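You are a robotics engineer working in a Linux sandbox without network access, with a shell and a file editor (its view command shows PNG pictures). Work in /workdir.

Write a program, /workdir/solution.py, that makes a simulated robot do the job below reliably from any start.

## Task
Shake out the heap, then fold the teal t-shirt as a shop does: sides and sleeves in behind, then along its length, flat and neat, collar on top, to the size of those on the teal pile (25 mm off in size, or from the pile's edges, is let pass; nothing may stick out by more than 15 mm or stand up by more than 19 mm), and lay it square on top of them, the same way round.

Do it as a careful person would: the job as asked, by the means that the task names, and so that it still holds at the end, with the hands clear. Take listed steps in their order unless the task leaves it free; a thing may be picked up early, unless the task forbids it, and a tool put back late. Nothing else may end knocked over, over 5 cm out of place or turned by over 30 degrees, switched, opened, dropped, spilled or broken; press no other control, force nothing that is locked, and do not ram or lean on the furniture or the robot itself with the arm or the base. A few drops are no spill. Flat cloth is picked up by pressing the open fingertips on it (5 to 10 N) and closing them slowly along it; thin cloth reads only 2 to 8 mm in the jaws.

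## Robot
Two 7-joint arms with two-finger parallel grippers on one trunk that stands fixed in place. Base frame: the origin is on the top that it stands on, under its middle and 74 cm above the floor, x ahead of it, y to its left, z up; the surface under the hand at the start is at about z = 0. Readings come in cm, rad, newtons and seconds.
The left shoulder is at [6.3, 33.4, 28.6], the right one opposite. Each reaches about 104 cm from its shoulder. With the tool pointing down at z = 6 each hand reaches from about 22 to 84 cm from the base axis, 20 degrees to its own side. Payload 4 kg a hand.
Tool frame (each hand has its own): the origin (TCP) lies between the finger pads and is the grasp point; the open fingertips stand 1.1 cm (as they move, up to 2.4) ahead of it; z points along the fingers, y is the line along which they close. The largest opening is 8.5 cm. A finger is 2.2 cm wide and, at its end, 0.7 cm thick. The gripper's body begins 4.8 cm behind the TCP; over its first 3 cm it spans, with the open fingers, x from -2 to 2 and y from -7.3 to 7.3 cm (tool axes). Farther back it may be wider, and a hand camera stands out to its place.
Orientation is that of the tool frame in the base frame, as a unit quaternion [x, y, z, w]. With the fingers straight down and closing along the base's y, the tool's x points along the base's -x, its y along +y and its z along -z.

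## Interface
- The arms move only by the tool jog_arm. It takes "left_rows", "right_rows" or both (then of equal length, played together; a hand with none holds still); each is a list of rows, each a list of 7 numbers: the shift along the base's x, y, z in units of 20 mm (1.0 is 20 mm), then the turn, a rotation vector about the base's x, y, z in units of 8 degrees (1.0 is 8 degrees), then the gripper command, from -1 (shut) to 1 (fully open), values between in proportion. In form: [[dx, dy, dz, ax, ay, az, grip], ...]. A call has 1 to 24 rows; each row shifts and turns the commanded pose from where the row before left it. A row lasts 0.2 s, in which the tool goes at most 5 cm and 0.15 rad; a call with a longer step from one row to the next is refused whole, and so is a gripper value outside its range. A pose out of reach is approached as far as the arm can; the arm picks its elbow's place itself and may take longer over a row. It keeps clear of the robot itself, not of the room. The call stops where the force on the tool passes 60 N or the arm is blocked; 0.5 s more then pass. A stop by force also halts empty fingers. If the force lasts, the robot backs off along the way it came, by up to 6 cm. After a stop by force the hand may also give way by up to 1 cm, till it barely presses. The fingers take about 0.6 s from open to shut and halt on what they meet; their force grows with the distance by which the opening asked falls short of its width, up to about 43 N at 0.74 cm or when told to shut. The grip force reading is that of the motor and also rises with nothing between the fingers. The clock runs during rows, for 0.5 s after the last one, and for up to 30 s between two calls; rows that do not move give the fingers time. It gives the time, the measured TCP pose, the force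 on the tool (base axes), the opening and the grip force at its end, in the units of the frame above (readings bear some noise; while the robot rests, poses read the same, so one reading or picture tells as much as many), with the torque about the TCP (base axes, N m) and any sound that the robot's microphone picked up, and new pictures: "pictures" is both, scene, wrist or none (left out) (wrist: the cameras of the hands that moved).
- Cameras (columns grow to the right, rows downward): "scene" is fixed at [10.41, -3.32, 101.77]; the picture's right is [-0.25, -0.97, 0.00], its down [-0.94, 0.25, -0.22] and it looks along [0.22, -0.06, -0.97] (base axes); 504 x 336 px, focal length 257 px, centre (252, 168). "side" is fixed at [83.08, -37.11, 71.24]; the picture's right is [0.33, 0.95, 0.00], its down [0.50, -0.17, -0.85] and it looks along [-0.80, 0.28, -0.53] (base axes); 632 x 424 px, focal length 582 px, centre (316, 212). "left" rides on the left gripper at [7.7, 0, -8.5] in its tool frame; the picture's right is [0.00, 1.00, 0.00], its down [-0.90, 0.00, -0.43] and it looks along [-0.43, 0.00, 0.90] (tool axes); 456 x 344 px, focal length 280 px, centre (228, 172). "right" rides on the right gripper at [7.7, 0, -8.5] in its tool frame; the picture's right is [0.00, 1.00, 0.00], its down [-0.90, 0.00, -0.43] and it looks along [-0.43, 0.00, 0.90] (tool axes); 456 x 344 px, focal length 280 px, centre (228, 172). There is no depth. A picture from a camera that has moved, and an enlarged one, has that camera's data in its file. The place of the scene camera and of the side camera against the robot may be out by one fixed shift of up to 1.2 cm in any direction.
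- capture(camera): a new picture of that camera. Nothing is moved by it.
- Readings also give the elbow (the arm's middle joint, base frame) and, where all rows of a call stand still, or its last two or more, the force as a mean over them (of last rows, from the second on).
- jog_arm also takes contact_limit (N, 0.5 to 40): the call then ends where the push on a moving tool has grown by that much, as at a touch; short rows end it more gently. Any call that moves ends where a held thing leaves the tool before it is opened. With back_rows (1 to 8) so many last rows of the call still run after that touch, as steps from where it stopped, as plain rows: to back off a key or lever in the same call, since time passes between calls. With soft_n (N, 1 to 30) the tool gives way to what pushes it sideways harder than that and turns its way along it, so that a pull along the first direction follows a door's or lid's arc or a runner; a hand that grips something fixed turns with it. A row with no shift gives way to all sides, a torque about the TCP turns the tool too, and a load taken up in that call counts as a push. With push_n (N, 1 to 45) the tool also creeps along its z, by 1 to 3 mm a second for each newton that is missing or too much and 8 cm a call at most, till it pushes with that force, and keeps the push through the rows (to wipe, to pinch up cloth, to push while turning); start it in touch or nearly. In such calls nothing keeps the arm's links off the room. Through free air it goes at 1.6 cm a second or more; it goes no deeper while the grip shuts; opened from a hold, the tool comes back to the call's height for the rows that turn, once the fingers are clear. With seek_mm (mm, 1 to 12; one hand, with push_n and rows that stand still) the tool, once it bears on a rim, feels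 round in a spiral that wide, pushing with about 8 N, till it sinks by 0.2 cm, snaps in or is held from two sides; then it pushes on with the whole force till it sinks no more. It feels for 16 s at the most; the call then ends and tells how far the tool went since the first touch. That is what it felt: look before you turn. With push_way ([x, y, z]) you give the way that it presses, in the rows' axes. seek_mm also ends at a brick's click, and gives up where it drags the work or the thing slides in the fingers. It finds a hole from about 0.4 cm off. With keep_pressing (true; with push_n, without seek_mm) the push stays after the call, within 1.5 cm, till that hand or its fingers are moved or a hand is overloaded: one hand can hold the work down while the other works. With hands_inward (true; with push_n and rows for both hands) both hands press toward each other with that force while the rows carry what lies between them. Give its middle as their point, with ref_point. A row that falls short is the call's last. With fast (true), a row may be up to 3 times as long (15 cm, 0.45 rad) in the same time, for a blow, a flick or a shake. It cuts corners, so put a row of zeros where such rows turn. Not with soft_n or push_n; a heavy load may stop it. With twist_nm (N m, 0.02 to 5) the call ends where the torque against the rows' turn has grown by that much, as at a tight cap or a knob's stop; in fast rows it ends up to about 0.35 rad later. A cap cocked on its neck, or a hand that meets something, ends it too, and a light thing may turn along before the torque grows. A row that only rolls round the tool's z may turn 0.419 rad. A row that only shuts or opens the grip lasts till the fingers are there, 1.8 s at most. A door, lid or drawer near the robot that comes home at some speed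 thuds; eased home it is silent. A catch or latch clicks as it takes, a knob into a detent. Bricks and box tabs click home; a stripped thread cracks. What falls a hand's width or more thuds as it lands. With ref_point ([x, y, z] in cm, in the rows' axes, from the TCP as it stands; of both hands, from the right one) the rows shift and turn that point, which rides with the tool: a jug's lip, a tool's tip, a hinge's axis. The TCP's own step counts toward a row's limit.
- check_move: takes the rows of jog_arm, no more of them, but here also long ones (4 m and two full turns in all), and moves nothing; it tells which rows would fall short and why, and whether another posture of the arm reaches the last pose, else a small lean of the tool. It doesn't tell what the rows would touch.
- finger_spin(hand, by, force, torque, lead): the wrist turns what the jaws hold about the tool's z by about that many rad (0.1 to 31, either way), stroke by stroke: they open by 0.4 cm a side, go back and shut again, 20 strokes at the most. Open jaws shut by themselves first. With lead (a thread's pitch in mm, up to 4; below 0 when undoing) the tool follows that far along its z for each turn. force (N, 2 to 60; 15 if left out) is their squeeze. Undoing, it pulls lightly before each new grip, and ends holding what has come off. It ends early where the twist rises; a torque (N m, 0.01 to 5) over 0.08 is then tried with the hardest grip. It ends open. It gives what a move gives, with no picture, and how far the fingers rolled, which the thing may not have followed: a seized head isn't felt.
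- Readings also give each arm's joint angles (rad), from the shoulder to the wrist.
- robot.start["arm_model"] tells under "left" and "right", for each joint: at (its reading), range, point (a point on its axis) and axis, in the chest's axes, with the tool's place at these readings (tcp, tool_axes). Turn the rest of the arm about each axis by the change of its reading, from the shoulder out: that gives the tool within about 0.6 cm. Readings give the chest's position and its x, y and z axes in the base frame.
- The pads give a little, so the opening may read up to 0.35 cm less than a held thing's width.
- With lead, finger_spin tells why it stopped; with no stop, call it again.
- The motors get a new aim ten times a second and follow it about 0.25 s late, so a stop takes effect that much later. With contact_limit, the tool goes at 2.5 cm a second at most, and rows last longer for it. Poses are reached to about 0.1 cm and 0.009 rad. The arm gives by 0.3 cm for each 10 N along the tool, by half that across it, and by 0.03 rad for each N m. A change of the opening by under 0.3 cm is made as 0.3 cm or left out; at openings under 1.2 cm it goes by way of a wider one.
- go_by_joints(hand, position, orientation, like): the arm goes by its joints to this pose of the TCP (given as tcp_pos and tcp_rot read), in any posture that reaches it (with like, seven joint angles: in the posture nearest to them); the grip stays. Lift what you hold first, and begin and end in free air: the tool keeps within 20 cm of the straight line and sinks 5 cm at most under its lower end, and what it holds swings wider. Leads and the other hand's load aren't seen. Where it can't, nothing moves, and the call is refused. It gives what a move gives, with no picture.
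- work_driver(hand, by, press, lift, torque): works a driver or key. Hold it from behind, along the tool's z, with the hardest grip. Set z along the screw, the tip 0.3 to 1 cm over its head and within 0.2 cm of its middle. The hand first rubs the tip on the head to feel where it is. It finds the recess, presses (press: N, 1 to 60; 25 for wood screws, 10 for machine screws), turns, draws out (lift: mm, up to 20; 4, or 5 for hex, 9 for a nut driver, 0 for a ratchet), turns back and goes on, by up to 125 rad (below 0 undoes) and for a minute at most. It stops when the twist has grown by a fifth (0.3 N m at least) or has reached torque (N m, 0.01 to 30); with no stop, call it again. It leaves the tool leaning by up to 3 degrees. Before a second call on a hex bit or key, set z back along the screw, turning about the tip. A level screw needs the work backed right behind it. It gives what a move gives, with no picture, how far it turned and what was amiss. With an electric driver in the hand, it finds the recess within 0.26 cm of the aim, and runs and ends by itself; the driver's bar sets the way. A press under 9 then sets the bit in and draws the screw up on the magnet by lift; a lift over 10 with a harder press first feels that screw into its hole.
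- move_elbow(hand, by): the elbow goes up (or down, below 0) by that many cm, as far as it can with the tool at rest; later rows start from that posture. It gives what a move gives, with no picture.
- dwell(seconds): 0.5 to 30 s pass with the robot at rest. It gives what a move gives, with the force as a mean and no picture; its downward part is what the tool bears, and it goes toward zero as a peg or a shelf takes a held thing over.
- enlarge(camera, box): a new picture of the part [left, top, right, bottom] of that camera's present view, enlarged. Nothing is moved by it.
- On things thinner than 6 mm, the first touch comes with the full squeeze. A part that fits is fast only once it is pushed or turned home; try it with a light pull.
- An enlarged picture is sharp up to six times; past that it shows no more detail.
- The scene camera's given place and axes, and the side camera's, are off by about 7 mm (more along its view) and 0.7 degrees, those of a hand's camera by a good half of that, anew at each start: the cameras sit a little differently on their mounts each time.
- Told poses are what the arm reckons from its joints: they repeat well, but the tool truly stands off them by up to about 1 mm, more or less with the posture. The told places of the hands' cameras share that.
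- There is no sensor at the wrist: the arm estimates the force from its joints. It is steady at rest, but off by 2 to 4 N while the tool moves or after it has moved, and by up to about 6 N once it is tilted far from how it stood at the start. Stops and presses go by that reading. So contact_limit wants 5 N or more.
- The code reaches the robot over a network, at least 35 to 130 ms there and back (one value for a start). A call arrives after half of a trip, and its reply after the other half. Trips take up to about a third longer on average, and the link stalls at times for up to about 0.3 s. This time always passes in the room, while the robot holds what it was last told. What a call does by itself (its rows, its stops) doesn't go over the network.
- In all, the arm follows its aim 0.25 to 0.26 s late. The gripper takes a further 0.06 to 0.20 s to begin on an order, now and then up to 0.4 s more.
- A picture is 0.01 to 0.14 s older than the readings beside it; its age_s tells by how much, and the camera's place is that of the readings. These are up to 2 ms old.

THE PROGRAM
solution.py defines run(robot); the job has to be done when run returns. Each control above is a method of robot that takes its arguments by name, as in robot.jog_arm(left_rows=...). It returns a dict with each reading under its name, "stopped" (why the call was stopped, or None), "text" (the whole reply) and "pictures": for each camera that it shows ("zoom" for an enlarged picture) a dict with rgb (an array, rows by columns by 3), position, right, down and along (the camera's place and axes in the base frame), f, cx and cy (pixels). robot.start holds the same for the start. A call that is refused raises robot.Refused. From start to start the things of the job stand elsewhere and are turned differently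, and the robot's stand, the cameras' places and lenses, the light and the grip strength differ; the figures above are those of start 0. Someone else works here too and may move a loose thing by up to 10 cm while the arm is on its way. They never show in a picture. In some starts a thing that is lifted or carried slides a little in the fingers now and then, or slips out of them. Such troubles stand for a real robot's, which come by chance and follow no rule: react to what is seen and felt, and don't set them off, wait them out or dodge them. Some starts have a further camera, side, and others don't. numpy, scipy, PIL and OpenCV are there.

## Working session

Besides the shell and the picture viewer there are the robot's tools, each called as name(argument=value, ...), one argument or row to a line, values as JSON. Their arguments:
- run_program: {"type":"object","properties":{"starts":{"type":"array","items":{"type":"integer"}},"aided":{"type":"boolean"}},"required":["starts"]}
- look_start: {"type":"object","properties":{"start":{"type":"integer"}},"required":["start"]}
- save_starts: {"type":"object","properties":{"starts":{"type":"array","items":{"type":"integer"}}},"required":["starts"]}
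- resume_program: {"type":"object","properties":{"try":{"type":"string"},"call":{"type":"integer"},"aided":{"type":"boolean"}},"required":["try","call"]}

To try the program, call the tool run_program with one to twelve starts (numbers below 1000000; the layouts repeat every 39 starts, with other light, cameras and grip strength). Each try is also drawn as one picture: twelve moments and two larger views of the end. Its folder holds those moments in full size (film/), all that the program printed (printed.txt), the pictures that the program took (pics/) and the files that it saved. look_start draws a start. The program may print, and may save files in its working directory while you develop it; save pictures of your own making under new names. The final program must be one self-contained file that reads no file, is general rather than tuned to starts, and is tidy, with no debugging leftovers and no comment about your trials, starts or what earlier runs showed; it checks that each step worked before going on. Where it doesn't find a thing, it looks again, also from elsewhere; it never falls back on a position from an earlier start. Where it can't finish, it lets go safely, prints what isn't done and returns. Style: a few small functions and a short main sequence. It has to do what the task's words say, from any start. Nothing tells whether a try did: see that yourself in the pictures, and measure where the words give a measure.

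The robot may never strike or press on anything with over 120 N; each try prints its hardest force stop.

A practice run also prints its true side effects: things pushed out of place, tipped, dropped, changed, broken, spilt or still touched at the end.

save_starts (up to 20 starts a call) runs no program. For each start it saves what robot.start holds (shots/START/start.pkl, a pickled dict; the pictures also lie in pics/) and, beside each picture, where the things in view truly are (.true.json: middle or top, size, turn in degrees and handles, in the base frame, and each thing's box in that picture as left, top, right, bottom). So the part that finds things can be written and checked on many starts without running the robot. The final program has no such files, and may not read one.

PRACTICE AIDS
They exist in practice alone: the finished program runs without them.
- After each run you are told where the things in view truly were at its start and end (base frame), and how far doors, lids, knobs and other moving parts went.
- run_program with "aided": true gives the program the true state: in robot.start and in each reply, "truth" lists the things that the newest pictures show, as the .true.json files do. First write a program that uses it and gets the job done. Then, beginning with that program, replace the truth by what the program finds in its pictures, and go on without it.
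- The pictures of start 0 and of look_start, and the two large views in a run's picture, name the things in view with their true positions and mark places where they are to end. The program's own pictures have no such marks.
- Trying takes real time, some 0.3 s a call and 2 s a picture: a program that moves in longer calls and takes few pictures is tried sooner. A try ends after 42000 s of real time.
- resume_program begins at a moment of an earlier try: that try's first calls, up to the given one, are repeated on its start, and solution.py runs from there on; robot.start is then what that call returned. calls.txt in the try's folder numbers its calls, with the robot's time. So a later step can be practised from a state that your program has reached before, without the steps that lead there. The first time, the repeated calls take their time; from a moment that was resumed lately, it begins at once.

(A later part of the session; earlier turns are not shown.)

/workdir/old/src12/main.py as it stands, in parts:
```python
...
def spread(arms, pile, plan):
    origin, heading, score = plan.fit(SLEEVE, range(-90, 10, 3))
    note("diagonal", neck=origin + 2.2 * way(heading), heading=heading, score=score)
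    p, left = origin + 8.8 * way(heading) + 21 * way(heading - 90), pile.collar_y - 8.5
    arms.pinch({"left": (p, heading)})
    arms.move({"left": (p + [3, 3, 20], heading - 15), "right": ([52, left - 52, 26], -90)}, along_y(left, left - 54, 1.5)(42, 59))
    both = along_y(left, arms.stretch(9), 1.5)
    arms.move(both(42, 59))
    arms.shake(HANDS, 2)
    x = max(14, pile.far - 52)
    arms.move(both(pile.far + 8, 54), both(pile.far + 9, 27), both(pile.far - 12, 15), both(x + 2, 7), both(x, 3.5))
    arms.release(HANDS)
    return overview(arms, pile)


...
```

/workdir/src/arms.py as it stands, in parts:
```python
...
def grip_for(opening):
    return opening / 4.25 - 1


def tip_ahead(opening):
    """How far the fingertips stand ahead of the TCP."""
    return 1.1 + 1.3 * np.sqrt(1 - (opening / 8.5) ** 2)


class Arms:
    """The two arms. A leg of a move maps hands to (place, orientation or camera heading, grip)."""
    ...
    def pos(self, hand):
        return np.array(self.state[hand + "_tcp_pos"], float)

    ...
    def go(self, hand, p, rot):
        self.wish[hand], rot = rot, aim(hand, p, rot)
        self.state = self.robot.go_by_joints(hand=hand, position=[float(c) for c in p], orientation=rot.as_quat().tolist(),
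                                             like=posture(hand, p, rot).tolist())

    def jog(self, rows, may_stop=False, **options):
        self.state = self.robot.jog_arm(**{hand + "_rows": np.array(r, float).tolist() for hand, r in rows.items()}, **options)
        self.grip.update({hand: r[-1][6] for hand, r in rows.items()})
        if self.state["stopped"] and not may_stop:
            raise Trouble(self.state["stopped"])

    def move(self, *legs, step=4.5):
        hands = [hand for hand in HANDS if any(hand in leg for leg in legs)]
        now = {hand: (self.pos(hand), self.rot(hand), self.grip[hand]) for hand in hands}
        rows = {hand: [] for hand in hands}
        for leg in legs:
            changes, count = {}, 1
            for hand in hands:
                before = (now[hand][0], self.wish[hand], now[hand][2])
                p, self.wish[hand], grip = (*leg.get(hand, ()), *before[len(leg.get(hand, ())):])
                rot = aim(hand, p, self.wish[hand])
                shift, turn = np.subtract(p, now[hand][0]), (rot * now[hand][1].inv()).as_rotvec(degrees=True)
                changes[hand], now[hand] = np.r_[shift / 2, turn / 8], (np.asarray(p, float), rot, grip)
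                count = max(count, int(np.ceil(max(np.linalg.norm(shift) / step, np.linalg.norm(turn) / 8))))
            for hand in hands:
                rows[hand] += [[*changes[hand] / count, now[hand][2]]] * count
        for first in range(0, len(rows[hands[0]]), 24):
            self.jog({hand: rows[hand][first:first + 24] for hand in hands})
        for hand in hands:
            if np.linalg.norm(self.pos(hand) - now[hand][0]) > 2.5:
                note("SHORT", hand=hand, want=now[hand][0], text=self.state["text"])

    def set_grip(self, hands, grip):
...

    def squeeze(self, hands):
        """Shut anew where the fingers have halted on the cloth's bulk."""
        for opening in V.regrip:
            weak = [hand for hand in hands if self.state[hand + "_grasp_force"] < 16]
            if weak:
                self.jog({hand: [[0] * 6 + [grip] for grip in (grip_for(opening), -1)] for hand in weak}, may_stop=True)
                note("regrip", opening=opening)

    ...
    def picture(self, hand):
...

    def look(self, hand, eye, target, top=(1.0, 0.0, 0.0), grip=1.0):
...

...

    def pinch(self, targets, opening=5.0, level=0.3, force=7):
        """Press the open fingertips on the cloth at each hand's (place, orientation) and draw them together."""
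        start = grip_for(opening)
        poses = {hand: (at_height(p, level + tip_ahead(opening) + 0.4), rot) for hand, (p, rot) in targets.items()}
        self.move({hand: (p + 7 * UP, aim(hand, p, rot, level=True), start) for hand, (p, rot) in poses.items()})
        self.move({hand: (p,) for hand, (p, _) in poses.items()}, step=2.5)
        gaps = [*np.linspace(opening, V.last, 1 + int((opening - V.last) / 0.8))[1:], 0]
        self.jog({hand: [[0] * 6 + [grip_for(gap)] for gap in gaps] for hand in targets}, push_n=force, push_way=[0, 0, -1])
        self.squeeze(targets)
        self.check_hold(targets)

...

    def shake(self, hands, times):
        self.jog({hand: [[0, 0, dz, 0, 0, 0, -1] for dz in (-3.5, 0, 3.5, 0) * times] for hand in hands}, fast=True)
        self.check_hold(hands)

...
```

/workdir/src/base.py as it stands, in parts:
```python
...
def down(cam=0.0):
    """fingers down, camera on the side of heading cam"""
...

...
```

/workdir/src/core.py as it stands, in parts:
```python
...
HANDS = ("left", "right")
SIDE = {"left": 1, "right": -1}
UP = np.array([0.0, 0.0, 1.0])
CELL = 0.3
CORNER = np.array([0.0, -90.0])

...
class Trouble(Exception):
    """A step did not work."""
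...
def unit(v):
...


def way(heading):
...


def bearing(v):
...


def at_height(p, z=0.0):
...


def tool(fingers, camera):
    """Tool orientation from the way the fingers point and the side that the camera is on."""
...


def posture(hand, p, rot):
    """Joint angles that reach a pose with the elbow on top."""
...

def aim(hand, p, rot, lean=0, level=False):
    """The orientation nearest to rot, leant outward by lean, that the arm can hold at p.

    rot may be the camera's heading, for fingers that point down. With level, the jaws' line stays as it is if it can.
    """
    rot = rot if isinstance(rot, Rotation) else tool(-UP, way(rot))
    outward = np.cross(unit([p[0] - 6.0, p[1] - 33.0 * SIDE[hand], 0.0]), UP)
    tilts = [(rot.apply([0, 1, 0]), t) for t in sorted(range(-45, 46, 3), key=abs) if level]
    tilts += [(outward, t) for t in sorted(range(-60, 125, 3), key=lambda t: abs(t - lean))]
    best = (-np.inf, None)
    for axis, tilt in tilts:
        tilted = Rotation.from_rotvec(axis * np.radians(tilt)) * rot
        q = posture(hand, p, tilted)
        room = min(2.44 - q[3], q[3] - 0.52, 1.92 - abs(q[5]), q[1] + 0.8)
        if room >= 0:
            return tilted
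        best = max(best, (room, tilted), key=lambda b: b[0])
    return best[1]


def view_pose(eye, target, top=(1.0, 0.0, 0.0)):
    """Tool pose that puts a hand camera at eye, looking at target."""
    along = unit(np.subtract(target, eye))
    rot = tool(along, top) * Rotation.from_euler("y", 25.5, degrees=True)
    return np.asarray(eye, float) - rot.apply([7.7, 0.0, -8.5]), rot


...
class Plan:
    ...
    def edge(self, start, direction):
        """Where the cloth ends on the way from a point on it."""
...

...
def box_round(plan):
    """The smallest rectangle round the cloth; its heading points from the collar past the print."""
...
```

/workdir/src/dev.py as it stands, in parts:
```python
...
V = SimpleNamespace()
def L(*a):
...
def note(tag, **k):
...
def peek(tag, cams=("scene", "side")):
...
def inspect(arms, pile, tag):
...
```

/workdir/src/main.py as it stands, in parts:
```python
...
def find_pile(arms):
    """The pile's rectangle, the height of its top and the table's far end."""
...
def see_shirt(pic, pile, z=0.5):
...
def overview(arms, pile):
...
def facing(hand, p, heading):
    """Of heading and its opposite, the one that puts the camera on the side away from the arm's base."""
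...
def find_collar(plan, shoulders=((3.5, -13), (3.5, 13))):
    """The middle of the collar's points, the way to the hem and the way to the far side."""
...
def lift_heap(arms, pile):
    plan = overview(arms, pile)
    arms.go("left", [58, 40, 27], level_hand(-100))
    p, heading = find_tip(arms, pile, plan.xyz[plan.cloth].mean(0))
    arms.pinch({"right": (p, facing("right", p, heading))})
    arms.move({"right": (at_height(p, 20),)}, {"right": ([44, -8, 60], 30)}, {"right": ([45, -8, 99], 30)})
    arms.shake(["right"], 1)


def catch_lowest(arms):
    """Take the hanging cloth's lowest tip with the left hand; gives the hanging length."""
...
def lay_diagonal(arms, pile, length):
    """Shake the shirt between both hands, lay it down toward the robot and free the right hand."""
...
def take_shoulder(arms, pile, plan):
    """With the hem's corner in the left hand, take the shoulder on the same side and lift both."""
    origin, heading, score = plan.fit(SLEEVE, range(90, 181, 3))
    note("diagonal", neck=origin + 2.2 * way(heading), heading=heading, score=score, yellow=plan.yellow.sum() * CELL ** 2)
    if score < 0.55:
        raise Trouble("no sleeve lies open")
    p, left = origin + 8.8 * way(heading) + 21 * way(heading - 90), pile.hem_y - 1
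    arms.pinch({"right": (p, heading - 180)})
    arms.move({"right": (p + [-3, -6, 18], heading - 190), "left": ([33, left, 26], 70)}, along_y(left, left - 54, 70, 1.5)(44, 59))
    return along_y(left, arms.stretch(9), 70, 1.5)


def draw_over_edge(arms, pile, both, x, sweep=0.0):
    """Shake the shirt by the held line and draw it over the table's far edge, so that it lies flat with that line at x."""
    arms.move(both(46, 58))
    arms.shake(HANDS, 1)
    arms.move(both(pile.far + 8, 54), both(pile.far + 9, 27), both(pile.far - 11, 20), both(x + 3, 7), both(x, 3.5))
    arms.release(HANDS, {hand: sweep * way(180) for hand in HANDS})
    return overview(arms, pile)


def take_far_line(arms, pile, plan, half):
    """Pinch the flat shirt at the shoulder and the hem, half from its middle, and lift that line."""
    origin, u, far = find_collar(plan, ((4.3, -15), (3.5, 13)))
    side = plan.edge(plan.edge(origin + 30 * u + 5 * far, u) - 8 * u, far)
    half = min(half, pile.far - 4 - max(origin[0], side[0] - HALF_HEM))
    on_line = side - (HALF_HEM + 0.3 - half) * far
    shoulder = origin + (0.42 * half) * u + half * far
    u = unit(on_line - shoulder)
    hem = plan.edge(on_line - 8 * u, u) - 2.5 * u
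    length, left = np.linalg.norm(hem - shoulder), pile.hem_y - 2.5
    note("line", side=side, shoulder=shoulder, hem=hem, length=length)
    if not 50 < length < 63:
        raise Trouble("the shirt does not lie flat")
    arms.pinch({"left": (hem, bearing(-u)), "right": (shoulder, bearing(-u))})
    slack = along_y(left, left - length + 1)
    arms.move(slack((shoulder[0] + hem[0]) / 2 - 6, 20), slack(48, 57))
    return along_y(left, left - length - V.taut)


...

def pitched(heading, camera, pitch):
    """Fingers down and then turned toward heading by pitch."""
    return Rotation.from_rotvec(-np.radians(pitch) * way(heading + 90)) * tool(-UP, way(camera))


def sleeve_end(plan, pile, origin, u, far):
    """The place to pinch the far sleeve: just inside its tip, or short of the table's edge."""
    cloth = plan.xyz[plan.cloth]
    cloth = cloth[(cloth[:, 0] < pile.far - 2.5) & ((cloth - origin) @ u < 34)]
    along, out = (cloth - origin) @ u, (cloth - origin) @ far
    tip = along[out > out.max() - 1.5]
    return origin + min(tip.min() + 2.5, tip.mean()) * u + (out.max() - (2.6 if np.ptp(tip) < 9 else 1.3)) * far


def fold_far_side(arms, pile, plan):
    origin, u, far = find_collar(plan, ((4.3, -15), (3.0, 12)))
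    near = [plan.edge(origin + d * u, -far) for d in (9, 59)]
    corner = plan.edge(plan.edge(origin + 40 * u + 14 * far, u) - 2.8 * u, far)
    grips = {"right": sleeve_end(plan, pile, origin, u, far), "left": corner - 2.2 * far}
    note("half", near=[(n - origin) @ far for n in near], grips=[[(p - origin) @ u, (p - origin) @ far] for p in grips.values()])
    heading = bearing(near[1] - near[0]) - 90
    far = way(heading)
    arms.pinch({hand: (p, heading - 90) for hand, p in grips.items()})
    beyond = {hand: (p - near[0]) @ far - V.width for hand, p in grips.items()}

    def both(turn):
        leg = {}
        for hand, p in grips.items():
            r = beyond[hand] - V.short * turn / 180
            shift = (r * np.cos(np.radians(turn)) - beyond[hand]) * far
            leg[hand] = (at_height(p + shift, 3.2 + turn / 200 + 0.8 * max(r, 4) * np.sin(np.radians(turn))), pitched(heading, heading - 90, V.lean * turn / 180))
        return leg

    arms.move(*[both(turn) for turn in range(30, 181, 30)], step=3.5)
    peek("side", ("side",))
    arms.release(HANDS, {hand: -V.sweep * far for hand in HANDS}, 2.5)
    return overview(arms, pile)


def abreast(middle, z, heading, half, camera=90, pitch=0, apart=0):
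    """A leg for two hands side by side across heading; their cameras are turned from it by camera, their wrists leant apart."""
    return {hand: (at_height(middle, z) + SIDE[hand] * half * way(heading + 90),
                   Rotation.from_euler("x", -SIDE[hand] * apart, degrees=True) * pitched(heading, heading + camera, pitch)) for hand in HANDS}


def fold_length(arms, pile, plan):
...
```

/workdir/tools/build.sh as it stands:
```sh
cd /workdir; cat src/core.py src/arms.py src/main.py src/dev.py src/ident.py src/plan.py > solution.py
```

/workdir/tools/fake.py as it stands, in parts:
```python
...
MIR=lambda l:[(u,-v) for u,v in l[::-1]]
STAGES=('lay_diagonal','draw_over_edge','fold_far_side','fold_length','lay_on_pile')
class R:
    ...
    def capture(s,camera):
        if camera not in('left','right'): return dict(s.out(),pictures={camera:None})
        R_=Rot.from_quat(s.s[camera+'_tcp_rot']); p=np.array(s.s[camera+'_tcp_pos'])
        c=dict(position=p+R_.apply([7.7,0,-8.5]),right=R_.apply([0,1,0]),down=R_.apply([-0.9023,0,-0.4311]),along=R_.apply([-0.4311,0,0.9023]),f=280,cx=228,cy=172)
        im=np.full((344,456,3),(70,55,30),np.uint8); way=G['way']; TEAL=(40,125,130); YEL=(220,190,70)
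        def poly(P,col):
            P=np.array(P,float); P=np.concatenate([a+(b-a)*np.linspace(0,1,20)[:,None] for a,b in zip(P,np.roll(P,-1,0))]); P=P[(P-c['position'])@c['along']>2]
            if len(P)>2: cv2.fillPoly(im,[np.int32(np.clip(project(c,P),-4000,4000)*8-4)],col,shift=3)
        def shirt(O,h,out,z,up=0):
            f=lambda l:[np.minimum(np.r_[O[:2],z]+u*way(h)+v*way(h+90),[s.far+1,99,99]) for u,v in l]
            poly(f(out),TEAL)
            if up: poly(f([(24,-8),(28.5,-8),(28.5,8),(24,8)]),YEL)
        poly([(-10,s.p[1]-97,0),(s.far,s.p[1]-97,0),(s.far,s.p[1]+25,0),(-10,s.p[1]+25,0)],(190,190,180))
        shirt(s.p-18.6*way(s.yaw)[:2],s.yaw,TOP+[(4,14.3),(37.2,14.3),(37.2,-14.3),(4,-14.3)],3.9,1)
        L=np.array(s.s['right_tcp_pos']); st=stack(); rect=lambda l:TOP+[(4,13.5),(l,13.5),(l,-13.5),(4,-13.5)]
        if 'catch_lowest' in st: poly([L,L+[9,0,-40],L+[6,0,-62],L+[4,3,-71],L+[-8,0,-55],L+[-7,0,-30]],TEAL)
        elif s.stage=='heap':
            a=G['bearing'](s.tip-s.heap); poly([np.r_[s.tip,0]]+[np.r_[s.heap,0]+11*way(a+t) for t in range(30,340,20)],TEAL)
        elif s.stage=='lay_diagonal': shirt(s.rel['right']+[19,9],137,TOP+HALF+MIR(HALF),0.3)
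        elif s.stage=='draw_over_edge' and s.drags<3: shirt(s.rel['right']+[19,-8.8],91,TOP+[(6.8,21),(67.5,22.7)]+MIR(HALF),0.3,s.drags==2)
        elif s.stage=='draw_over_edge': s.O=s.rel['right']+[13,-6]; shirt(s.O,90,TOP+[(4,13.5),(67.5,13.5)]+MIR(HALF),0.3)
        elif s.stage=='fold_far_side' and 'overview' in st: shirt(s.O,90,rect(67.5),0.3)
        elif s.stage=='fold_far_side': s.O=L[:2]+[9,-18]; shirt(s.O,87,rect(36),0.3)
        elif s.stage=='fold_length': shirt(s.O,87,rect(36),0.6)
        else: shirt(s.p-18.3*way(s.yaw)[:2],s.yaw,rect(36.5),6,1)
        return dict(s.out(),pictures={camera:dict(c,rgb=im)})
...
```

```bash
cd /workdir; grep -c SHORT runs/015_start*/log.txt; grep -h STOP runs/015_start*/log.txt | cut -c1-60,170-330 | sort | awk '{print $2, $(NF-12), $(NF-11), $(NF-10)}' | sort | uniq -c | sort -rn | head; for s in 2 7 8 25; do grep -E '## (pile|collar|hem|strip|half)' runs/015_start$s/log.txt | tail -7 | cut -c1-200; done; cp -r src old/src15
```

```text
runs/015_start0/log.txt:0
runs/015_start12/log.txt:0
runs/015_start13/log.txt:0
runs/015_start19/log.txt:10
runs/015_start2/log.txt:0
runs/015_start21/log.txt:0
runs/015_start23/log.txt:3
runs/015_start25/log.txt:0
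runs/015_start30/log.txt:0
runs/015_start6/log.txt:1
runs/015_start7/log.txt:0
runs/015_start8/log.txt:0
     12 find_pile/feel_height now lies on
      8 take_shoulder/stretch now lies on
      1 fold_length/release/move (arm near the
## collar neck=[26.9, -49.8, 0.0] heading=86.6 score=0.9 yellow=0.0
## half near=[-14.0, -17.0] grips=[[18.1, 33.2], [65.9, 19.3]]
## collar neck=[26.7, -49.4, 0.0] heading=86.55 score=0.9 yellow=0.0
## strip widths=[27.4, 27.2, 27.2, 15.2, 29.3, 29.0] mids=[-0.4, -0.6, -0.8, 5.4, -1.4, -1.4]
## hem ends=[66.4, 65.9]
## collar neck=[36.0, -14.9, 0.0] heading=80.8 score=0.86 yellow=0.0
## collar neck=[35.4, -15.2, 0.0] heading=80.37 score=0.92 yellow=0.0
## collar neck=[27.5, -58.7, 0.0] heading=86.28 score=0.87 yellow=0.0
## half near=[-14.1, -17.1] grips=[[17.9, 32.5], [65.1, 18.9]]
## collar neck=[27.8, -58.2, 0.0] heading=89.19 score=0.85 yellow=0.0
## strip widths=[26.5, 26.8, 26.8, 27.7, 28.0, 27.7] mids=[-0.1, -0.1, 0.1, 0.2, 0.5, 0.3]
## hem ends=[65.2, 65.9]
## collar neck=[38.6, -20.7, 0.0] heading=84.39 score=0.85 yellow=0.0
## collar neck=[38.1, -21.2, 0.0] heading=84.22 score=0.89 yellow=0.0
## collar neck=[32.6, -54.1, 0.0] heading=85.72 score=0.88 yellow=0.0
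## half near=[-14.7, -17.3] grips=[[18.6, 33.6], [66.3, 18.3]]
## collar neck=[33.5, -53.6, 0.0] heading=86.25 score=0.84 yellow=0.0
## strip widths=[27.5, 27.2, 27.5, 28.3, 28.7, 28.6] mids=[-0.8, -1.1, -1.1, -1.8, -2.3, -2.9]
## hem ends=[67.1, 67.4]
## collar neck=[40.0, -18.2, 0.0] heading=82.54 score=0.86 yellow=0.0
## collar neck=[39.7, -18.4, 0.0] heading=82.41 score=0.86 yellow=0.0
## collar neck=[28.3, -55.1, 0.0] heading=84.99 score=0.86 yellow=0.0
## half near=[-15.1, -18.6] grips=[[18.1, 32.7], [66.4, 19.0]]
## collar neck=[29.3, -54.9, 0.0] heading=86.61 score=0.84 yellow=0.0
## strip widths=[27.8, 27.4, 27.5, 15.8, 27.8, 27.5] mids=[-1.0, -1.2, -1.3, 4.1, -2.5, -2.8]
## hem ends=[67.3, 68.3]
## collar neck=[39.5, -18.8, 0.0] heading=80.1 score=0.92 yellow=0.0
## collar neck=[39.0, -19.1, 0.0] heading=81.27 score=0.92 yellow=0.0
```

```bash
cd /workdir; python - <<'E'
import re
p='src/core.py'; s=open(p).read()
old=s[s.index('def aim('):s.index('def view_pose')]
new='''def aim(hand, p, rot, about=None):
    """The orientation nearest to rot that the arm can hold at p, tilted about the given tool axis if that will do.

    rot may be the camera's heading, for fingers that point down.
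    """
    rot = rot if isinstance(rot, Rotation) else tool(-UP, way(rot))
    outward = np.cross(unit([p[0] - 6.0, p[1] - 33.0 * SIDE[hand], 0.0]), UP)
    tilts = [(rot.apply(about), t) for t in sorted(range(-84, 85, 3), key=abs) if about]
    tilts += [(outward, t) for t in sorted(range(-60, 125, 3), key=abs)]
    best = (-np.inf, None)
    for axis, tilt in tilts:
        tilted = Rotation.from_rotvec(axis * np.radians(tilt)) * rot
        q = posture(hand, p, tilted)
        room = min(2.44 - q[3], q[3] - 0.52, 1.92 - abs(q[5]), q[1] + 0.8)
        if room >= 0:
            return tilted
        best = max(best, (room, tilted), key=lambda b: b[0])
    return best[1]


def pitched(heading, camera, pitch):
    """Fingers down and then turned toward heading by pitch."""
    return Rotation.from_rotvec(-np.radians(pitch) * way(heading + 90)) * tool(-UP, way(camera))


def by_tips(hand, p, rot, about=PITCH):
    """The pose that puts the shut fingertips at p."""
    rot = aim(hand, p + 2.4 * UP, rot, about)
    return p - rot.apply([0, 0, 2.4]), rot


'''
s=s.replace(old,new).replace('UP = np.array([0.0, 0.0, 1.0])\n','UP = np.array([0.0, 0.0, 1.0])\nPITCH, ROLL = (1, 0, 0), (0, 1, 0)\n')
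open(p,'w').write(s)

p='src/arms.py'; s=open(p).read()
s=s.replace("def move(self, *legs, step=4.5):","def move(self, *legs, step=4.5, **options):")
s=s.replace("self.jog({hand: rows[hand][first:first + 24] for hand in hands})","self.jog({hand: rows[hand][first:first + 24] for hand in hands}, **options)")
s=s.replace('''                note("SHORT", hand=hand, want=now[hand][0], text=self.state["text"])''','''                note("SHORT", hand=hand, want=now[hand][0])
                raise Trouble(f"the {hand} hand did not get to its place")''')
s=s.replace("for opening in V.regrip:","for opening in (0.5, 1.0, 0.5):")
old=s[s.index('    def pinch('):s.index('    def shake(')]
new='''    def pinch(self, targets, opening=5.0, level=0.3, creep=np.zeros(3)):
        """Press the open fingertips on the cloth at each hand's (place, orientation) and draw them together.

        The hands shift by creep as they shut.
        """
        poses = {hand: by_tips(hand, at_height(p, level + tip_ahead(opening) - 2.0), rot, ROLL) for hand, (p, rot) in targets.items()}
        self.move({hand: (p + 7 * UP, rot, grip_for(opening)) for hand, (p, rot) in poses.items()})
        self.move(poses, step=2.5)
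        gaps = np.r_[np.linspace(opening, 0.75, 1 + int((opening - 0.75) / 0.8)), 0]
        rows = [[*creep * (before - gap) / opening / 2, 0, 0, 0, grip_for(gap)] for before, gap in zip(gaps, gaps[1:])]
        self.jog({hand: rows for hand in targets}, push_n=7, push_way=[0, 0, -1])
        self.squeeze(targets)

    def take(self, targets, least=None, inward=np.zeros(3), opening=5.0, **options):
        """Pinch, and again a little farther in where the jaws hold less than least."""
        for _ in range(3):
            self.pinch(targets, opening, **options)
            note("took", widths=[self.state[hand + "_width"] for hand in HANDS])
            targets = {hand: (p + inward, rot) for hand, (p, rot) in targets.items()
                       if self.state[hand + "_width"] < (least or {}).get(hand, 0.1)}
            if not targets:
                return
            opening += 1.0
            self.set_grip(targets, grip_for(opening))
            self.move({hand: (self.pos(hand) + 5 * UP,) for hand in targets})
        raise Trouble("the fingers do not get hold of all layers")

    def release(self, hands, sweep=np.zeros(3), opening=3.5, rise=16):
        """Let go; with sweep, the fingers lay the held edge over that way as they leave."""
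        self.set_grip(hands, grip_for(opening))
        aside = {hand: self.pos(hand) + sweep for hand in hands}
        self.move({hand: (aside[hand],) for hand in hands}, {hand: (aside[hand] + 6 * UP,) for hand in hands},
                  {hand: (aside[hand] + rise * UP + 0.4 * rise * way(0),) for hand in hands}, step=2.5)

'''
s=s.replace(old,new)
open(p,'w').write(s)

p='src/main.py'; s=open(p).read()
s=s.replace('arms.pinch({"right": (p, facing("right", p, heading))})','arms.take({"right": (p, facing("right", p, heading))}, inward=-1.5 * way(heading))')
s=s.replace('arms.pinch({"right": (p, heading - 180)})','arms.take({"right": (p, heading - 180)})')
s=s.replace("def draw_over_edge(arms, pile, both, x, sweep=0.0):","def draw_over_edge(arms, pile, both, x):")
s=s.replace("    arms.release(HANDS, {hand: sweep * way(180) for hand in HANDS})\n","    arms.release(HANDS)\n")
s=s.replace('''    length, left = np.linalg.norm(hem - shoulder), pile.hem_y - 2.5
    note("line", side=side, shoulder=shoulder, hem=hem, length=length)
    if not 50 < length < 63:
        raise Trouble("the shirt does not lie flat")
    arms.pinch({"left": (hem, bearing(-u)), "right": (shoulder, bearing(-u))})
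''','''    note("line", side=side, shoulder=shoulder, hem=hem, length=np.linalg.norm(hem - shoulder))
    if not 50 < np.linalg.norm(hem - shoulder) < 63:
        raise Trouble("the shirt does not lie flat")
    arms.take({"left": (hem, bearing(-u)), "right": (shoulder, bearing(-u))}, {"left": 0.22}, -1.5 * u)
    length, left = (arms.pos("left") - arms.pos("right")) @ u, pile.hem_y - 2.5
''').replace("left - length - V.taut","left - length - 2")
s=s[:s.index('def pitched(')]+'''def sleeve_end(plan, pile, origin, u, far):
    """The place to pinch the far sleeve: just inside its tip, or short of the table's edge."""
    cloth = plan.xyz[plan.cloth]
    cloth = cloth[(cloth[:, 0] < pile.far - 2.5) & ((cloth - origin) @ u < 34)]
    along, out = (cloth - origin) @ u, (cloth - origin) @ far
    tip = along[out > out.max() - 1.5]
    return origin + min(tip.min() + 2.5, tip.mean()) * u + (out.max() - (V.side_in + 0.4 if np.ptp(tip) < 9 else 1.3)) * far


def fold_far_side(arms, pile, plan):
    origin, u, far = find_collar(plan, ((4.3, -15), (3.0, 12)))
    near = [plan.edge(origin + d * u, -far) for d in (9, 59)]
    corner = plan.edge(plan.edge(origin + 40 * u + 14 * far, u) - V.side_end * u, far)
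    grips = {"right": sleeve_end(plan, pile, origin, u, far), "left": corner - V.side_in * far}
    note("half", near=[(n - origin) @ far for n in near], grips=[[(p - origin) @ u, (p - origin) @ far] for p in grips.values()])
    heading = bearing(near[1] - near[0]) - 90
    far = way(heading)
    arms.take({hand: (p, heading - 90) for hand, p in grips.items()}, inward=-0.7 * far, opening=V.side_open)
    beyond = {hand: (p - near[0]) @ far - V.width for hand, p in grips.items()}

    def both(turn):
        leg = {}
        for hand, p in grips.items():
            r = beyond[hand] - (V.side_open / 2 + 1.5) * turn / 180
            shift = (r * np.cos(np.radians(turn)) - beyond[hand]) * far
            z = 3.2 + (V.side_z - 3.2) * turn / 180 + 0.8 * max(r, 4) * np.sin(np.radians(turn))
            leg[hand] = (at_height(p + shift, z), pitched(heading, heading - 90, V.lean * turn / 180))
        return leg

    arms.move(*[both(turn) for turn in range(30, 181, 30)], step=3.5)
    arms.release(HANDS, -V.sweep * far, V.side_let)
    return overview(arms, pile)


def fold_length(arms, pile, plan):
    """Take the strip's hem, draw the strip up to the pile and lay the hem on the shoulders."""
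    origin, u, far = find_collar(plan)
    sides = {d: [plan.edge(origin + d * u + 6 * far * (s > 0), s * far) for s in (1, -1)] for d in (8, 14, 22, 54, 62)}
    note("strip", widths=[np.linalg.norm(a - b) for a, b in sides.values()], mids=[((a + b) / 2 - origin) @ far for a, b in sides.values()])
    low, half = np.mean(sides[62], 0), np.linalg.norm(np.subtract(*sides[62])) / 2 - V.hem_in
    u = unit(low - np.mean(sides[8], 0))
    far = way(bearing(u) - 90)
    ends = {hand: plan.edge(low - SIDE[hand] * (half - 1) * far, u) - SIDE[hand] * far for hand in HANDS}
    note("hem", ends=[(p - origin) @ u for p in ends.values()])
    grips = {hand: (p - (V.hem_bite - V.hem_open / 2) * u, pitched(bearing(-u), bearing(far), V.hem_tilt)) for hand, p in ends.items()}
    arms.move({hand: (p + 16 * UP, rot) for hand, (p, rot) in grips.items()})
    arms.take(grips, dict.fromkeys(HANDS, 0.22), -0.5 * u, V.hem_open, level=0.6, creep=-V.hem_creep * V.hem_open / 2 * u)
    peek("hemgrip", HANDS)
    y = min(pile.middle[1] - 52, -16)
    x = min(42, pile.far - 17)

    def both(middle, z, heading=-90, pitch=0):
        return {hand: by_tips(hand, at_height(middle, z) - SIDE[hand] * (half + 0.3) * way(heading + 90), pitched(heading, heading + 90, pitch)) for hand in HANDS}

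    arms.move(both([x, low[1] + 8], 12.5), both([x + 1, y + 46], 29.5, pitch=-15))
    arms.move(both([x + 1, y + 35], 27.5), both([x, y + 26], 23.5), both([x, y + 18], 18.5), step=3.5)
    origin, u, far = find_collar(see_shirt(arms.picture("right"), pile, 0.7), ((3.0, -12), (3.0, 12)))
    last = origin + (V.hem_at + V.hem_bite) * u
    arms.move(both(last + 4 * u, 9.5, bearing(-u), -8), both(last, V.hem_z, bearing(-u), -V.hem_lean), step=3)
    peek("hem", ("right",))
    arms.release(HANDS, -V.hem_sweep * u, V.hem_let, rise=7)
    arms.move({"right": ([46, -48, 24], 0, 1), "left": ([38, y + 16, 24], 0, 1)})
    return look_at_packet(arms, pile, origin + 18 * u, bearing(u))


def look_at_packet(arms, pile, middle, heading):
    """The folded shirt's rectangle on the table; its heading, near the given one, runs from the collar to the fold."""
    plan = see_shirt(arms.look("left", at_height(middle, 50) + [2, 0, 0], middle - [4, 0, 0]), pile, 1.3)
    box = box_round(plan)
    if way(box.heading) @ way(heading) < 0:
        box.heading = bearing(-way(box.heading))
    note("packet", box=box)
    box.plan = plan
    return box


def slide_beside_pile(arms, pile, box):
    """Press on the folded shirt with both hands and slide it round to lie beside the pile, the same way round."""
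    goal = pile.middle - (pile.width / 2 + box.width / 2 + V.gap) * way(pile.heading + 90)
    for _ in range(3):
        turn = pile.heading - box.heading
        note("slide", off=goal - box.middle, turn=turn)
        if abs(turn) < 4 and np.linalg.norm(goal - box.middle) < 1.8:
            break

        def both(share, z):
            middle, heading = box.middle + share * (goal - box.middle), box.heading + share * turn
            middle[1] -= min(4, abs(turn) / 15) * np.sin(np.pi * share)
            return {hand: (at_height(middle + along * way(heading) + SIDE[hand] * V.press_half * way(heading + 90), z), heading - 90, 1)
                    for hand, along in (("left", 9.5), ("right", -3.5))}

        arms.move({"left": both(0, 16)["left"]}, both(0, 12))
        arms.move(both(0, 2.4), step=2.5)
        arms.move(both(0, 2.4), both(0, 2.4), *[both(share, 2.4) for share in np.linspace(0.125, 1, 8)], step=V.press_step, push_n=V.press, push_way=[0, 0, -1])
        arms.move(both(1, 12), {"right": ([44, min(goal[1] - 32, -35), 24], -30), "left": ([44, goal[1] + 6, 24], 0)})
        box = look_at_packet(arms, pile, goal, pile.heading)
        if not (33 < box.length < 42 and 25 < box.width < 33):
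            raise Trouble("the folded shirt has lost its shape")
    return box


def turn_onto_pile(arms, pile, box):
    """Take the folded shirt by its outer side and turn it over onto the pile like a page."""
    u, v, n = way(box.heading), way(box.heading + 90), way(pile.heading + 90)
    far_hand = "left" if np.hypot(pile.middle[0] + 8, 80 - pile.middle[1]) < 76 else "right"
    along = {hand: box.length / 2 - V.fold_in if hand == far_hand else V.collar_in - box.length / 2 for hand in HANDS}
    edges = {hand: box.plan.edge(box.middle + a * u, -v) for hand, a in along.items()}
    widths = {hand: (box.plan.edge(box.middle + a * u, v) - edges[hand]) @ v for hand, a in along.items()}
    note("edges", far_hand=far_hand, widths=list(widths.values()), edges=[(e - box.middle) @ v for e in edges.values()])
    grips = {hand: (p + (V.bite - V.opening / 2) * v, pitched(box.heading + 90, box.heading, V.tilt)) for hand, p in edges.items()}
    arms.move({hand: (at_height(p, 18), rot) for hand, (p, rot) in grips.items()})
    arms.take(grips, dict.fromkeys(HANDS, 0.3), 0.5 * v, V.opening, level=1.1, creep=V.creep * V.opening / 2 * v)
    peek("grip", HANDS)
    start = {hand: at_height(arms.pos(hand) + arms.rot(hand).apply([0, 0, 2.4])) for hand in HANDS}
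    end = {hand: pile.middle + (a + np.sign(a) * V.taut) * way(pile.heading) + (widths[hand] / 2 - V.bite + V.over) * n for hand, a in along.items()}

    def both(turn, beyond=0.0, above=0.0):
        share, rise = (1 - np.cos(np.radians(turn))) / 2, abs(np.sin(np.radians(turn))) ** 0.7
        share -= 0.05 * np.sin(np.radians(turn))
        leg = {}
        for hand in HANDS:
            p = start[hand] + share * (end[hand] - start[hand]) + beyond * n
            p[2] = 1 + (pile.top + V.low - 1) * turn / 180 + (V.apex - 3.5) * rise + above
            rot = aim(hand, p + 2.4 * UP, pitched(pile.heading + 90, pile.heading, V.tilt - (V.tilt + V.put_lean) * turn / 180), PITCH)
            leg[hand] = by_tips(hand, p + 1.2 * max(0, rot.apply(UP) @ n) * turn / 180 * UP, rot)
        return leg

    arms.move(*[both(turn) for turn in (15, 35, 60, 90)], step=V.roll_step)
    peek("roll")
    arms.move(*[both(turn) for turn in (115, 135, 155, 170, 180)], step=V.roll_step)
    peek("put", ("side", *HANDS))
    arms.set_grip(HANDS, grip_for(V.put_open))
    arms.move(both(180, V.put_sweep), both(180, V.put_sweep, 6), both(180, -3, 18), step=2.5)


def pat_down(arms, pile, gap=1.2):
    """Pat the folds along both sides and the far end with the open fingertips."""
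    e, n, z = way(pile.heading), way(pile.heading + 90), pile.top + tip_ahead(8.5) + gap
    legs = []
    spots = [(x, 12, 90) for x in (-9, -4.8, 7.5, 11.7)] + [(16, 9, 0)]
    for x, half, camera in spots:
        def both(h):
            return {hand: (at_height(pile.middle + x * e + SIDE[hand] * half * n, z + h), pile.heading + camera, 1) for hand in HANDS}
        if not legs:
            arms.move(both(14))
        legs += [both(6), both(0), both(0), both(6)]
    arms.move(*legs, step=3)
    arms.move(both(16))


def do_job(robot):
    arms = Arms(robot)
    arms.go("right", [45, -50, 45], 0)
    arms.go("left", [44, 12, 48], -20)
    pile = find_pile(arms)
    note("pile", pile=pile)
    lift_heap(arms, pile)
    length = catch_lowest(arms)
    note("caught", length=length)
    plan = lay_diagonal(arms, pile, length)
    near = np.clip(pile.far - 52, 15, 22)
    plan = draw_over_edge(arms, pile, take_shoulder(arms, pile, plan), near)
    if plan.yellow.sum() * CELL ** 2 < 20:
        plan = draw_over_edge(arms, pile, take_far_line(arms, pile, plan, 20.2), near)
    plan = draw_over_edge(arms, pile, take_far_line(arms, pile, plan, 14.3), near)
    plan = fold_far_side(arms, pile, plan)
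    box = fold_length(arms, pile, plan)
    box = slide_beside_pile(arms, pile, box)
    turn_onto_pile(arms, pile, box)
    inspect(arms, pile, "end")
'''
open(p,'w').write(s)
E
cat > src/plan.py <<'E'
DEFAULT = dict(width=27.0, lean=25, sweep=6.5, side_open=4.0, side_in=1.7, side_end=2.3, side_z=3.7, side_let=2.0,
               hem_in=2.0, hem_open=5.0, hem_bite=4.0, hem_tilt=8, hem_creep=1.0, hem_at=5.0, hem_z=1.8, hem_lean=25, hem_sweep=7.0, hem_let=2.0,
               gap=3.5, press=6, press_half=10.5, press_step=2.0,
               fold_in=3.7, collar_in=8.7, bite=4.2, opening=5.5, tilt=8, creep=1.0, taut=0.3, over=0.0, apex=16, low=1.8, put_lean=25, roll_step=2.5, put_open=2.5, put_sweep=6.5)
PLAN = {}
E
python - <<'E'
p='/workdir/tools/fake.py'; s=open(p).read()
s=s.replace("'fold_length','lay_on_pile')","'fold_length','turn_onto_pile')")
s=s.replace("s.O=L[:2]+[9,-18]; shirt(s.O,87,rect(36),0.3)","s.O=L[:2]+[-15.5,-20.5]; shirt(s.O,82,rect(36),0.3)")
s=s.replace("        elif s.stage=='fold_length': shirt(s.O,87,rect(36),0.6)","        elif s.stage=='fold_length' and 'slide_beside_pile' in st: shirt(s.p-32*way(s.yaw+90)[:2]-18*way(s.yaw)[:2],s.yaw+1,rect(36.5),1.3)\n        elif s.stage=='fold_length': shirt(s.O,82,rect(36.5),1.3)")
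open(p,'w').write(s)
E
sh tools/build.sh; time python tools/fake.py 0 19 21 12 2 7 25 8 6 13 23 30
```

```text
start 0 time 232 turn_onto_pile
    ('fold_length', 'arms') (0.31, [[26.0, -20.0, 4.0], [49.0, -24.0, 4.0], 28, 13])
    ('fold_length/release/set_grip', 'arms') (0.31, [[26.0, -20.0, 4.0], [49.0, -24.0, 4.0], 28, 13])
    ('fold_length/release', 'arms') (-3.46, [[25.0, -27.0, 10.0], [48.0, -30.0, 10.0], 29, 14])
    ('turn_onto_pile', 'arms') (-1.13, [[52.0, 25.0, 18.0], [27.0, 25.0, 18.0], 16, 29])
    ('turn_onto_pile/set_grip', 'arms') (0.05, [[52.0, 35.0, 9.0], [27.0, 34.0, 9.0], 15, 29])
start 19 time 239 turn_onto_pile
    ('fold_length/take/pinch', 'arms') (-1.17, [[17.0, 14.0, 3.0], [40.0, 14.0, 3.0], 27, 27])
    ('fold_length', 'arms') (1.48, [[20.0, 13.0, 5.0], [42.0, 13.0, 5.0], 28, 27])
    ('fold_length/release', 'arms') (0.96, [[27.0, -16.0, 10.0], [51.0, -19.0, 10.0], 29, 14])
    ('turn_onto_pile', 'arms') (1.57, [[57.0, 23.0, 19.0], [33.0, 22.0, 19.0], 17, 29])
start 21 time 234 turn_onto_pile
    ('fold_length', 'arms') (1.13, [[28.0, -24.0, 4.0], [51.0, -28.0, 4.0], 28, 14])
    ('fold_length/release/set_grip', 'arms') (1.13, [[28.0, -24.0, 4.0], [51.0, -28.0, 4.0], 28, 14])
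    ('fold_length/release', 'arms') (-2.56, [[27.0, -31.0, 10.0], [50.0, -35.0, 10.0], 29, 14])
    ('turn_onto_pile', 'arms') (0.04, [[27.0, -23.0, 18.0], [51.0, -25.0, 18.0], 29, 16])
    ('turn_onto_pile/take/pinch', 'arms') (0.39, [[27.0, -24.0, 14.0], [51.0, -25.0, 14.0], 29, 15])
start 12 time 235 turn_onto_pile
    ('fold_length', 'arms') (2.95, [[28.0, -14.0, 4.0], [52.0, -18.0, 4.0], 28, 14])
    ('fold_length/release/set_grip', 'arms') (2.95, [[28.0, -14.0, 4.0], [52.0, -18.0, 4.0], 28, 14])
    ('fold_length/release', 'arms') (-0.46, [[27.0, -21.0, 10.0], [51.0, -25.0, 10.0], 28, 14])
    ('turn_onto_pile', 'arms') (0.68, [[55.0, 24.0, 19.0], [31.0, 23.0, 19.0], 16, 29])
start 2 time 241 turn_onto_pile
    ('fold_length/take/pinch', 'arms') (-0.93, [[17.0, 14.0, 3.0], [40.0, 14.0, 3.0], 27, 27])
    ('fold_length', 'arms') (1.71, [[20.0, 12.0, 5.0], [43.0, 12.0, 5.0], 28, 27])
    ('fold_length/release', 'arms') (0.89, [[27.0, -16.0, 10.0], [51.0, -19.0, 10.0], 29, 14])
    ('turn_onto_pile', 'arms') (0.11, [[63.0, 23.0, 19.0], [38.0, 21.0, 19.0], 23, 29])
start 7 time 238 turn_onto_pile
    ('fold_length', 'arms') (2.96, [[28.0, -14.0, 4.0], [51.0, -18.0, 4.0], 28, 14])
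    ('fold_length/release/set_grip', 'arms') (2.96, [[28.0, -14.0, 4.0], [51.0, -18.0, 4.0], 28, 14])
    ('fold_length/release', 'arms') (-0.48, [[27.0, -21.0, 10.0], [51.0, -25.0, 10.0], 28, 14])
    ('turn_onto_pile/take/pinch', 'arms') (2.6, [[63.0, -12.0, 10.0], [40.0, -15.0, 11.0], 27, 29])
    ('turn_onto_pile', 'arms') (1.54, [[60.0, 25.0, 19.0], [36.0, 22.0, 19.0], 23, 29])
start 25 time 236 turn_onto_pile
    ('fold_length/release', 'arms') (0.68, [[27.0, -17.0, 10.0], [51.0, -20.0, 10.0], 29, 14])
    ('turn_onto_pile', 'arms') (1.25, [[57.0, 28.0, 19.0], [33.0, 28.0, 19.0], 17, 29])
start 8 time 239 turn_onto_pile
    ('fold_length/release', 'arms') (0.91, [[27.0, -16.0, 10.0], [51.0, -19.0, 10.0], 29, 14])
    ('turn_onto_pile', 'arms') (-1.55, [[64.0, 19.0, 19.0], [40.0, 19.0, 19.0], 22, 29])
start 6 time 241 turn_onto_pile
    ('fold_length/release', 'arms') (0.89, [[27.0, -16.0, 10.0], [51.0, -19.0, 10.0], 29, 14])
    ('turn_onto_pile/take/pinch', 'arms') (2.24, [[68.0, -4.0, 11.0], [44.0, -5.0, 11.0], 25, 29])
    ('turn_onto_pile', 'arms') (-1.17, [[68.0, 22.0, 19.0], [43.0, 21.0, 19.0], 22, 29])
start 13 time 239 turn_onto_pile
    ('fold_length', 'arms') (0.83, [[28.0, -22.0, 4.0], [52.0, -26.0, 4.0], 28, 13])
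    ('fold_length/release/set_grip', 'arms') (0.83, [[28.0, -22.0, 4.0], [52.0, -26.0, 4.0], 28, 13])
    ('fold_length/release', 'arms') (-3.15, [[27.0, -29.0, 10.0], [51.0, -33.0, 10.0], 29, 14])
    ('turn_onto_pile', 'arms') (-3.51, [[46.0, -22.0, 18.0], [70.0, -19.0, 18.0], 29, 22])
    ('turn_onto_pile/take/pinch', 'arms') (-2.43, [[46.0, -22.0, 14.0], [70.0, -19.0, 14.0], 29, 21])
    ('turn_onto_pile/set_grip', 'arms') (2.41, [[39.0, 31.0, 9.0], [62.0, 33.0, 9.0], 40, 36])
start 23 time 238 turn_onto_pile
    ('fold_length', 'arms') (1.1, [[28.0, -24.0, 4.0], [52.0, -28.0, 4.0], 28, 14])
    ('fold_length/release/set_grip', 'arms') (1.1, [[28.0, -24.0, 4.0], [52.0, -28.0, 4.0], 28, 14])
    ('fold_length/release', 'arms') (-2.57, [[27.0, -31.0, 10.0], [51.0, -35.0, 10.0], 29, 14])
    ('turn_onto_pile', 'arms') (-0.87, [[43.0, -24.0, 18.0], [67.0, -23.0, 18.0], 29, 22])
    ('turn_onto_pile/take/pinch', 'arms') (0.36, [[43.0, -24.0, 14.0], [67.0, -23.0, 14.0], 29, 22])
start 30 time 238 turn_onto_pile
    ('fold_length', 'arms') (2.78, [[31.0, -19.0, 13.0], [53.0, -28.0, 13.0], 29, 15])
    ('fold_length/release/set_grip', 'arms') (2.79, [[28.0, -15.0, 4.0], [52.0, -18.0, 4.0], 28, 14])
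    ('fold_length/release', 'arms') (-0.63, [[27.0, -22.0, 10.0], [51.0, -25.0, 10.0], 28, 14])
    ('turn_onto_pile', 'arms') (-0.78, [[62.0, 21.0, 19.0], [38.0, 24.0, 19.0], 22, 29])
real	0m17.776s
user	0m17.511s
sys	0m0.452s
```

```bash
cd /workdir; ls; ls src tools old; wc -l src/*.py; cat tools/build.sh
```

```text
model
old
pics
runs
shots
solution.py
src
start0
tools
view
old:
src12
src15
src8

src:
arms.py
base.py
core.py
dev.py
e1.py
e2.py
e3.py
e4.py
ident.py
main.py
plan.py
plan_kin.py
st.py

tools:
build.sh
common.py
endnum.py
fake.py
faketruth.py
grips.py
hm.py
k0.py
lg.py
nth.py
pics.py
pk.py
pknum.py
rp.py
sheet.py
sheet2.py
stereo.py
t1.py
t2.py
  134 src/arms.py
  128 src/base.py
  238 src/core.py
   62 src/dev.py
   11 src/e1.py
   20 src/e2.py
   64 src/e3.py
  204 src/e4.py
    4 src/ident.py
  330 src/main.py
    5 src/plan.py
   24 src/plan_kin.py
    1 src/st.py
 1225 total
cd /workdir; cat src/core.py src/arms.py src/main.py src/dev.py src/ident.py src/plan.py > solution.py
```

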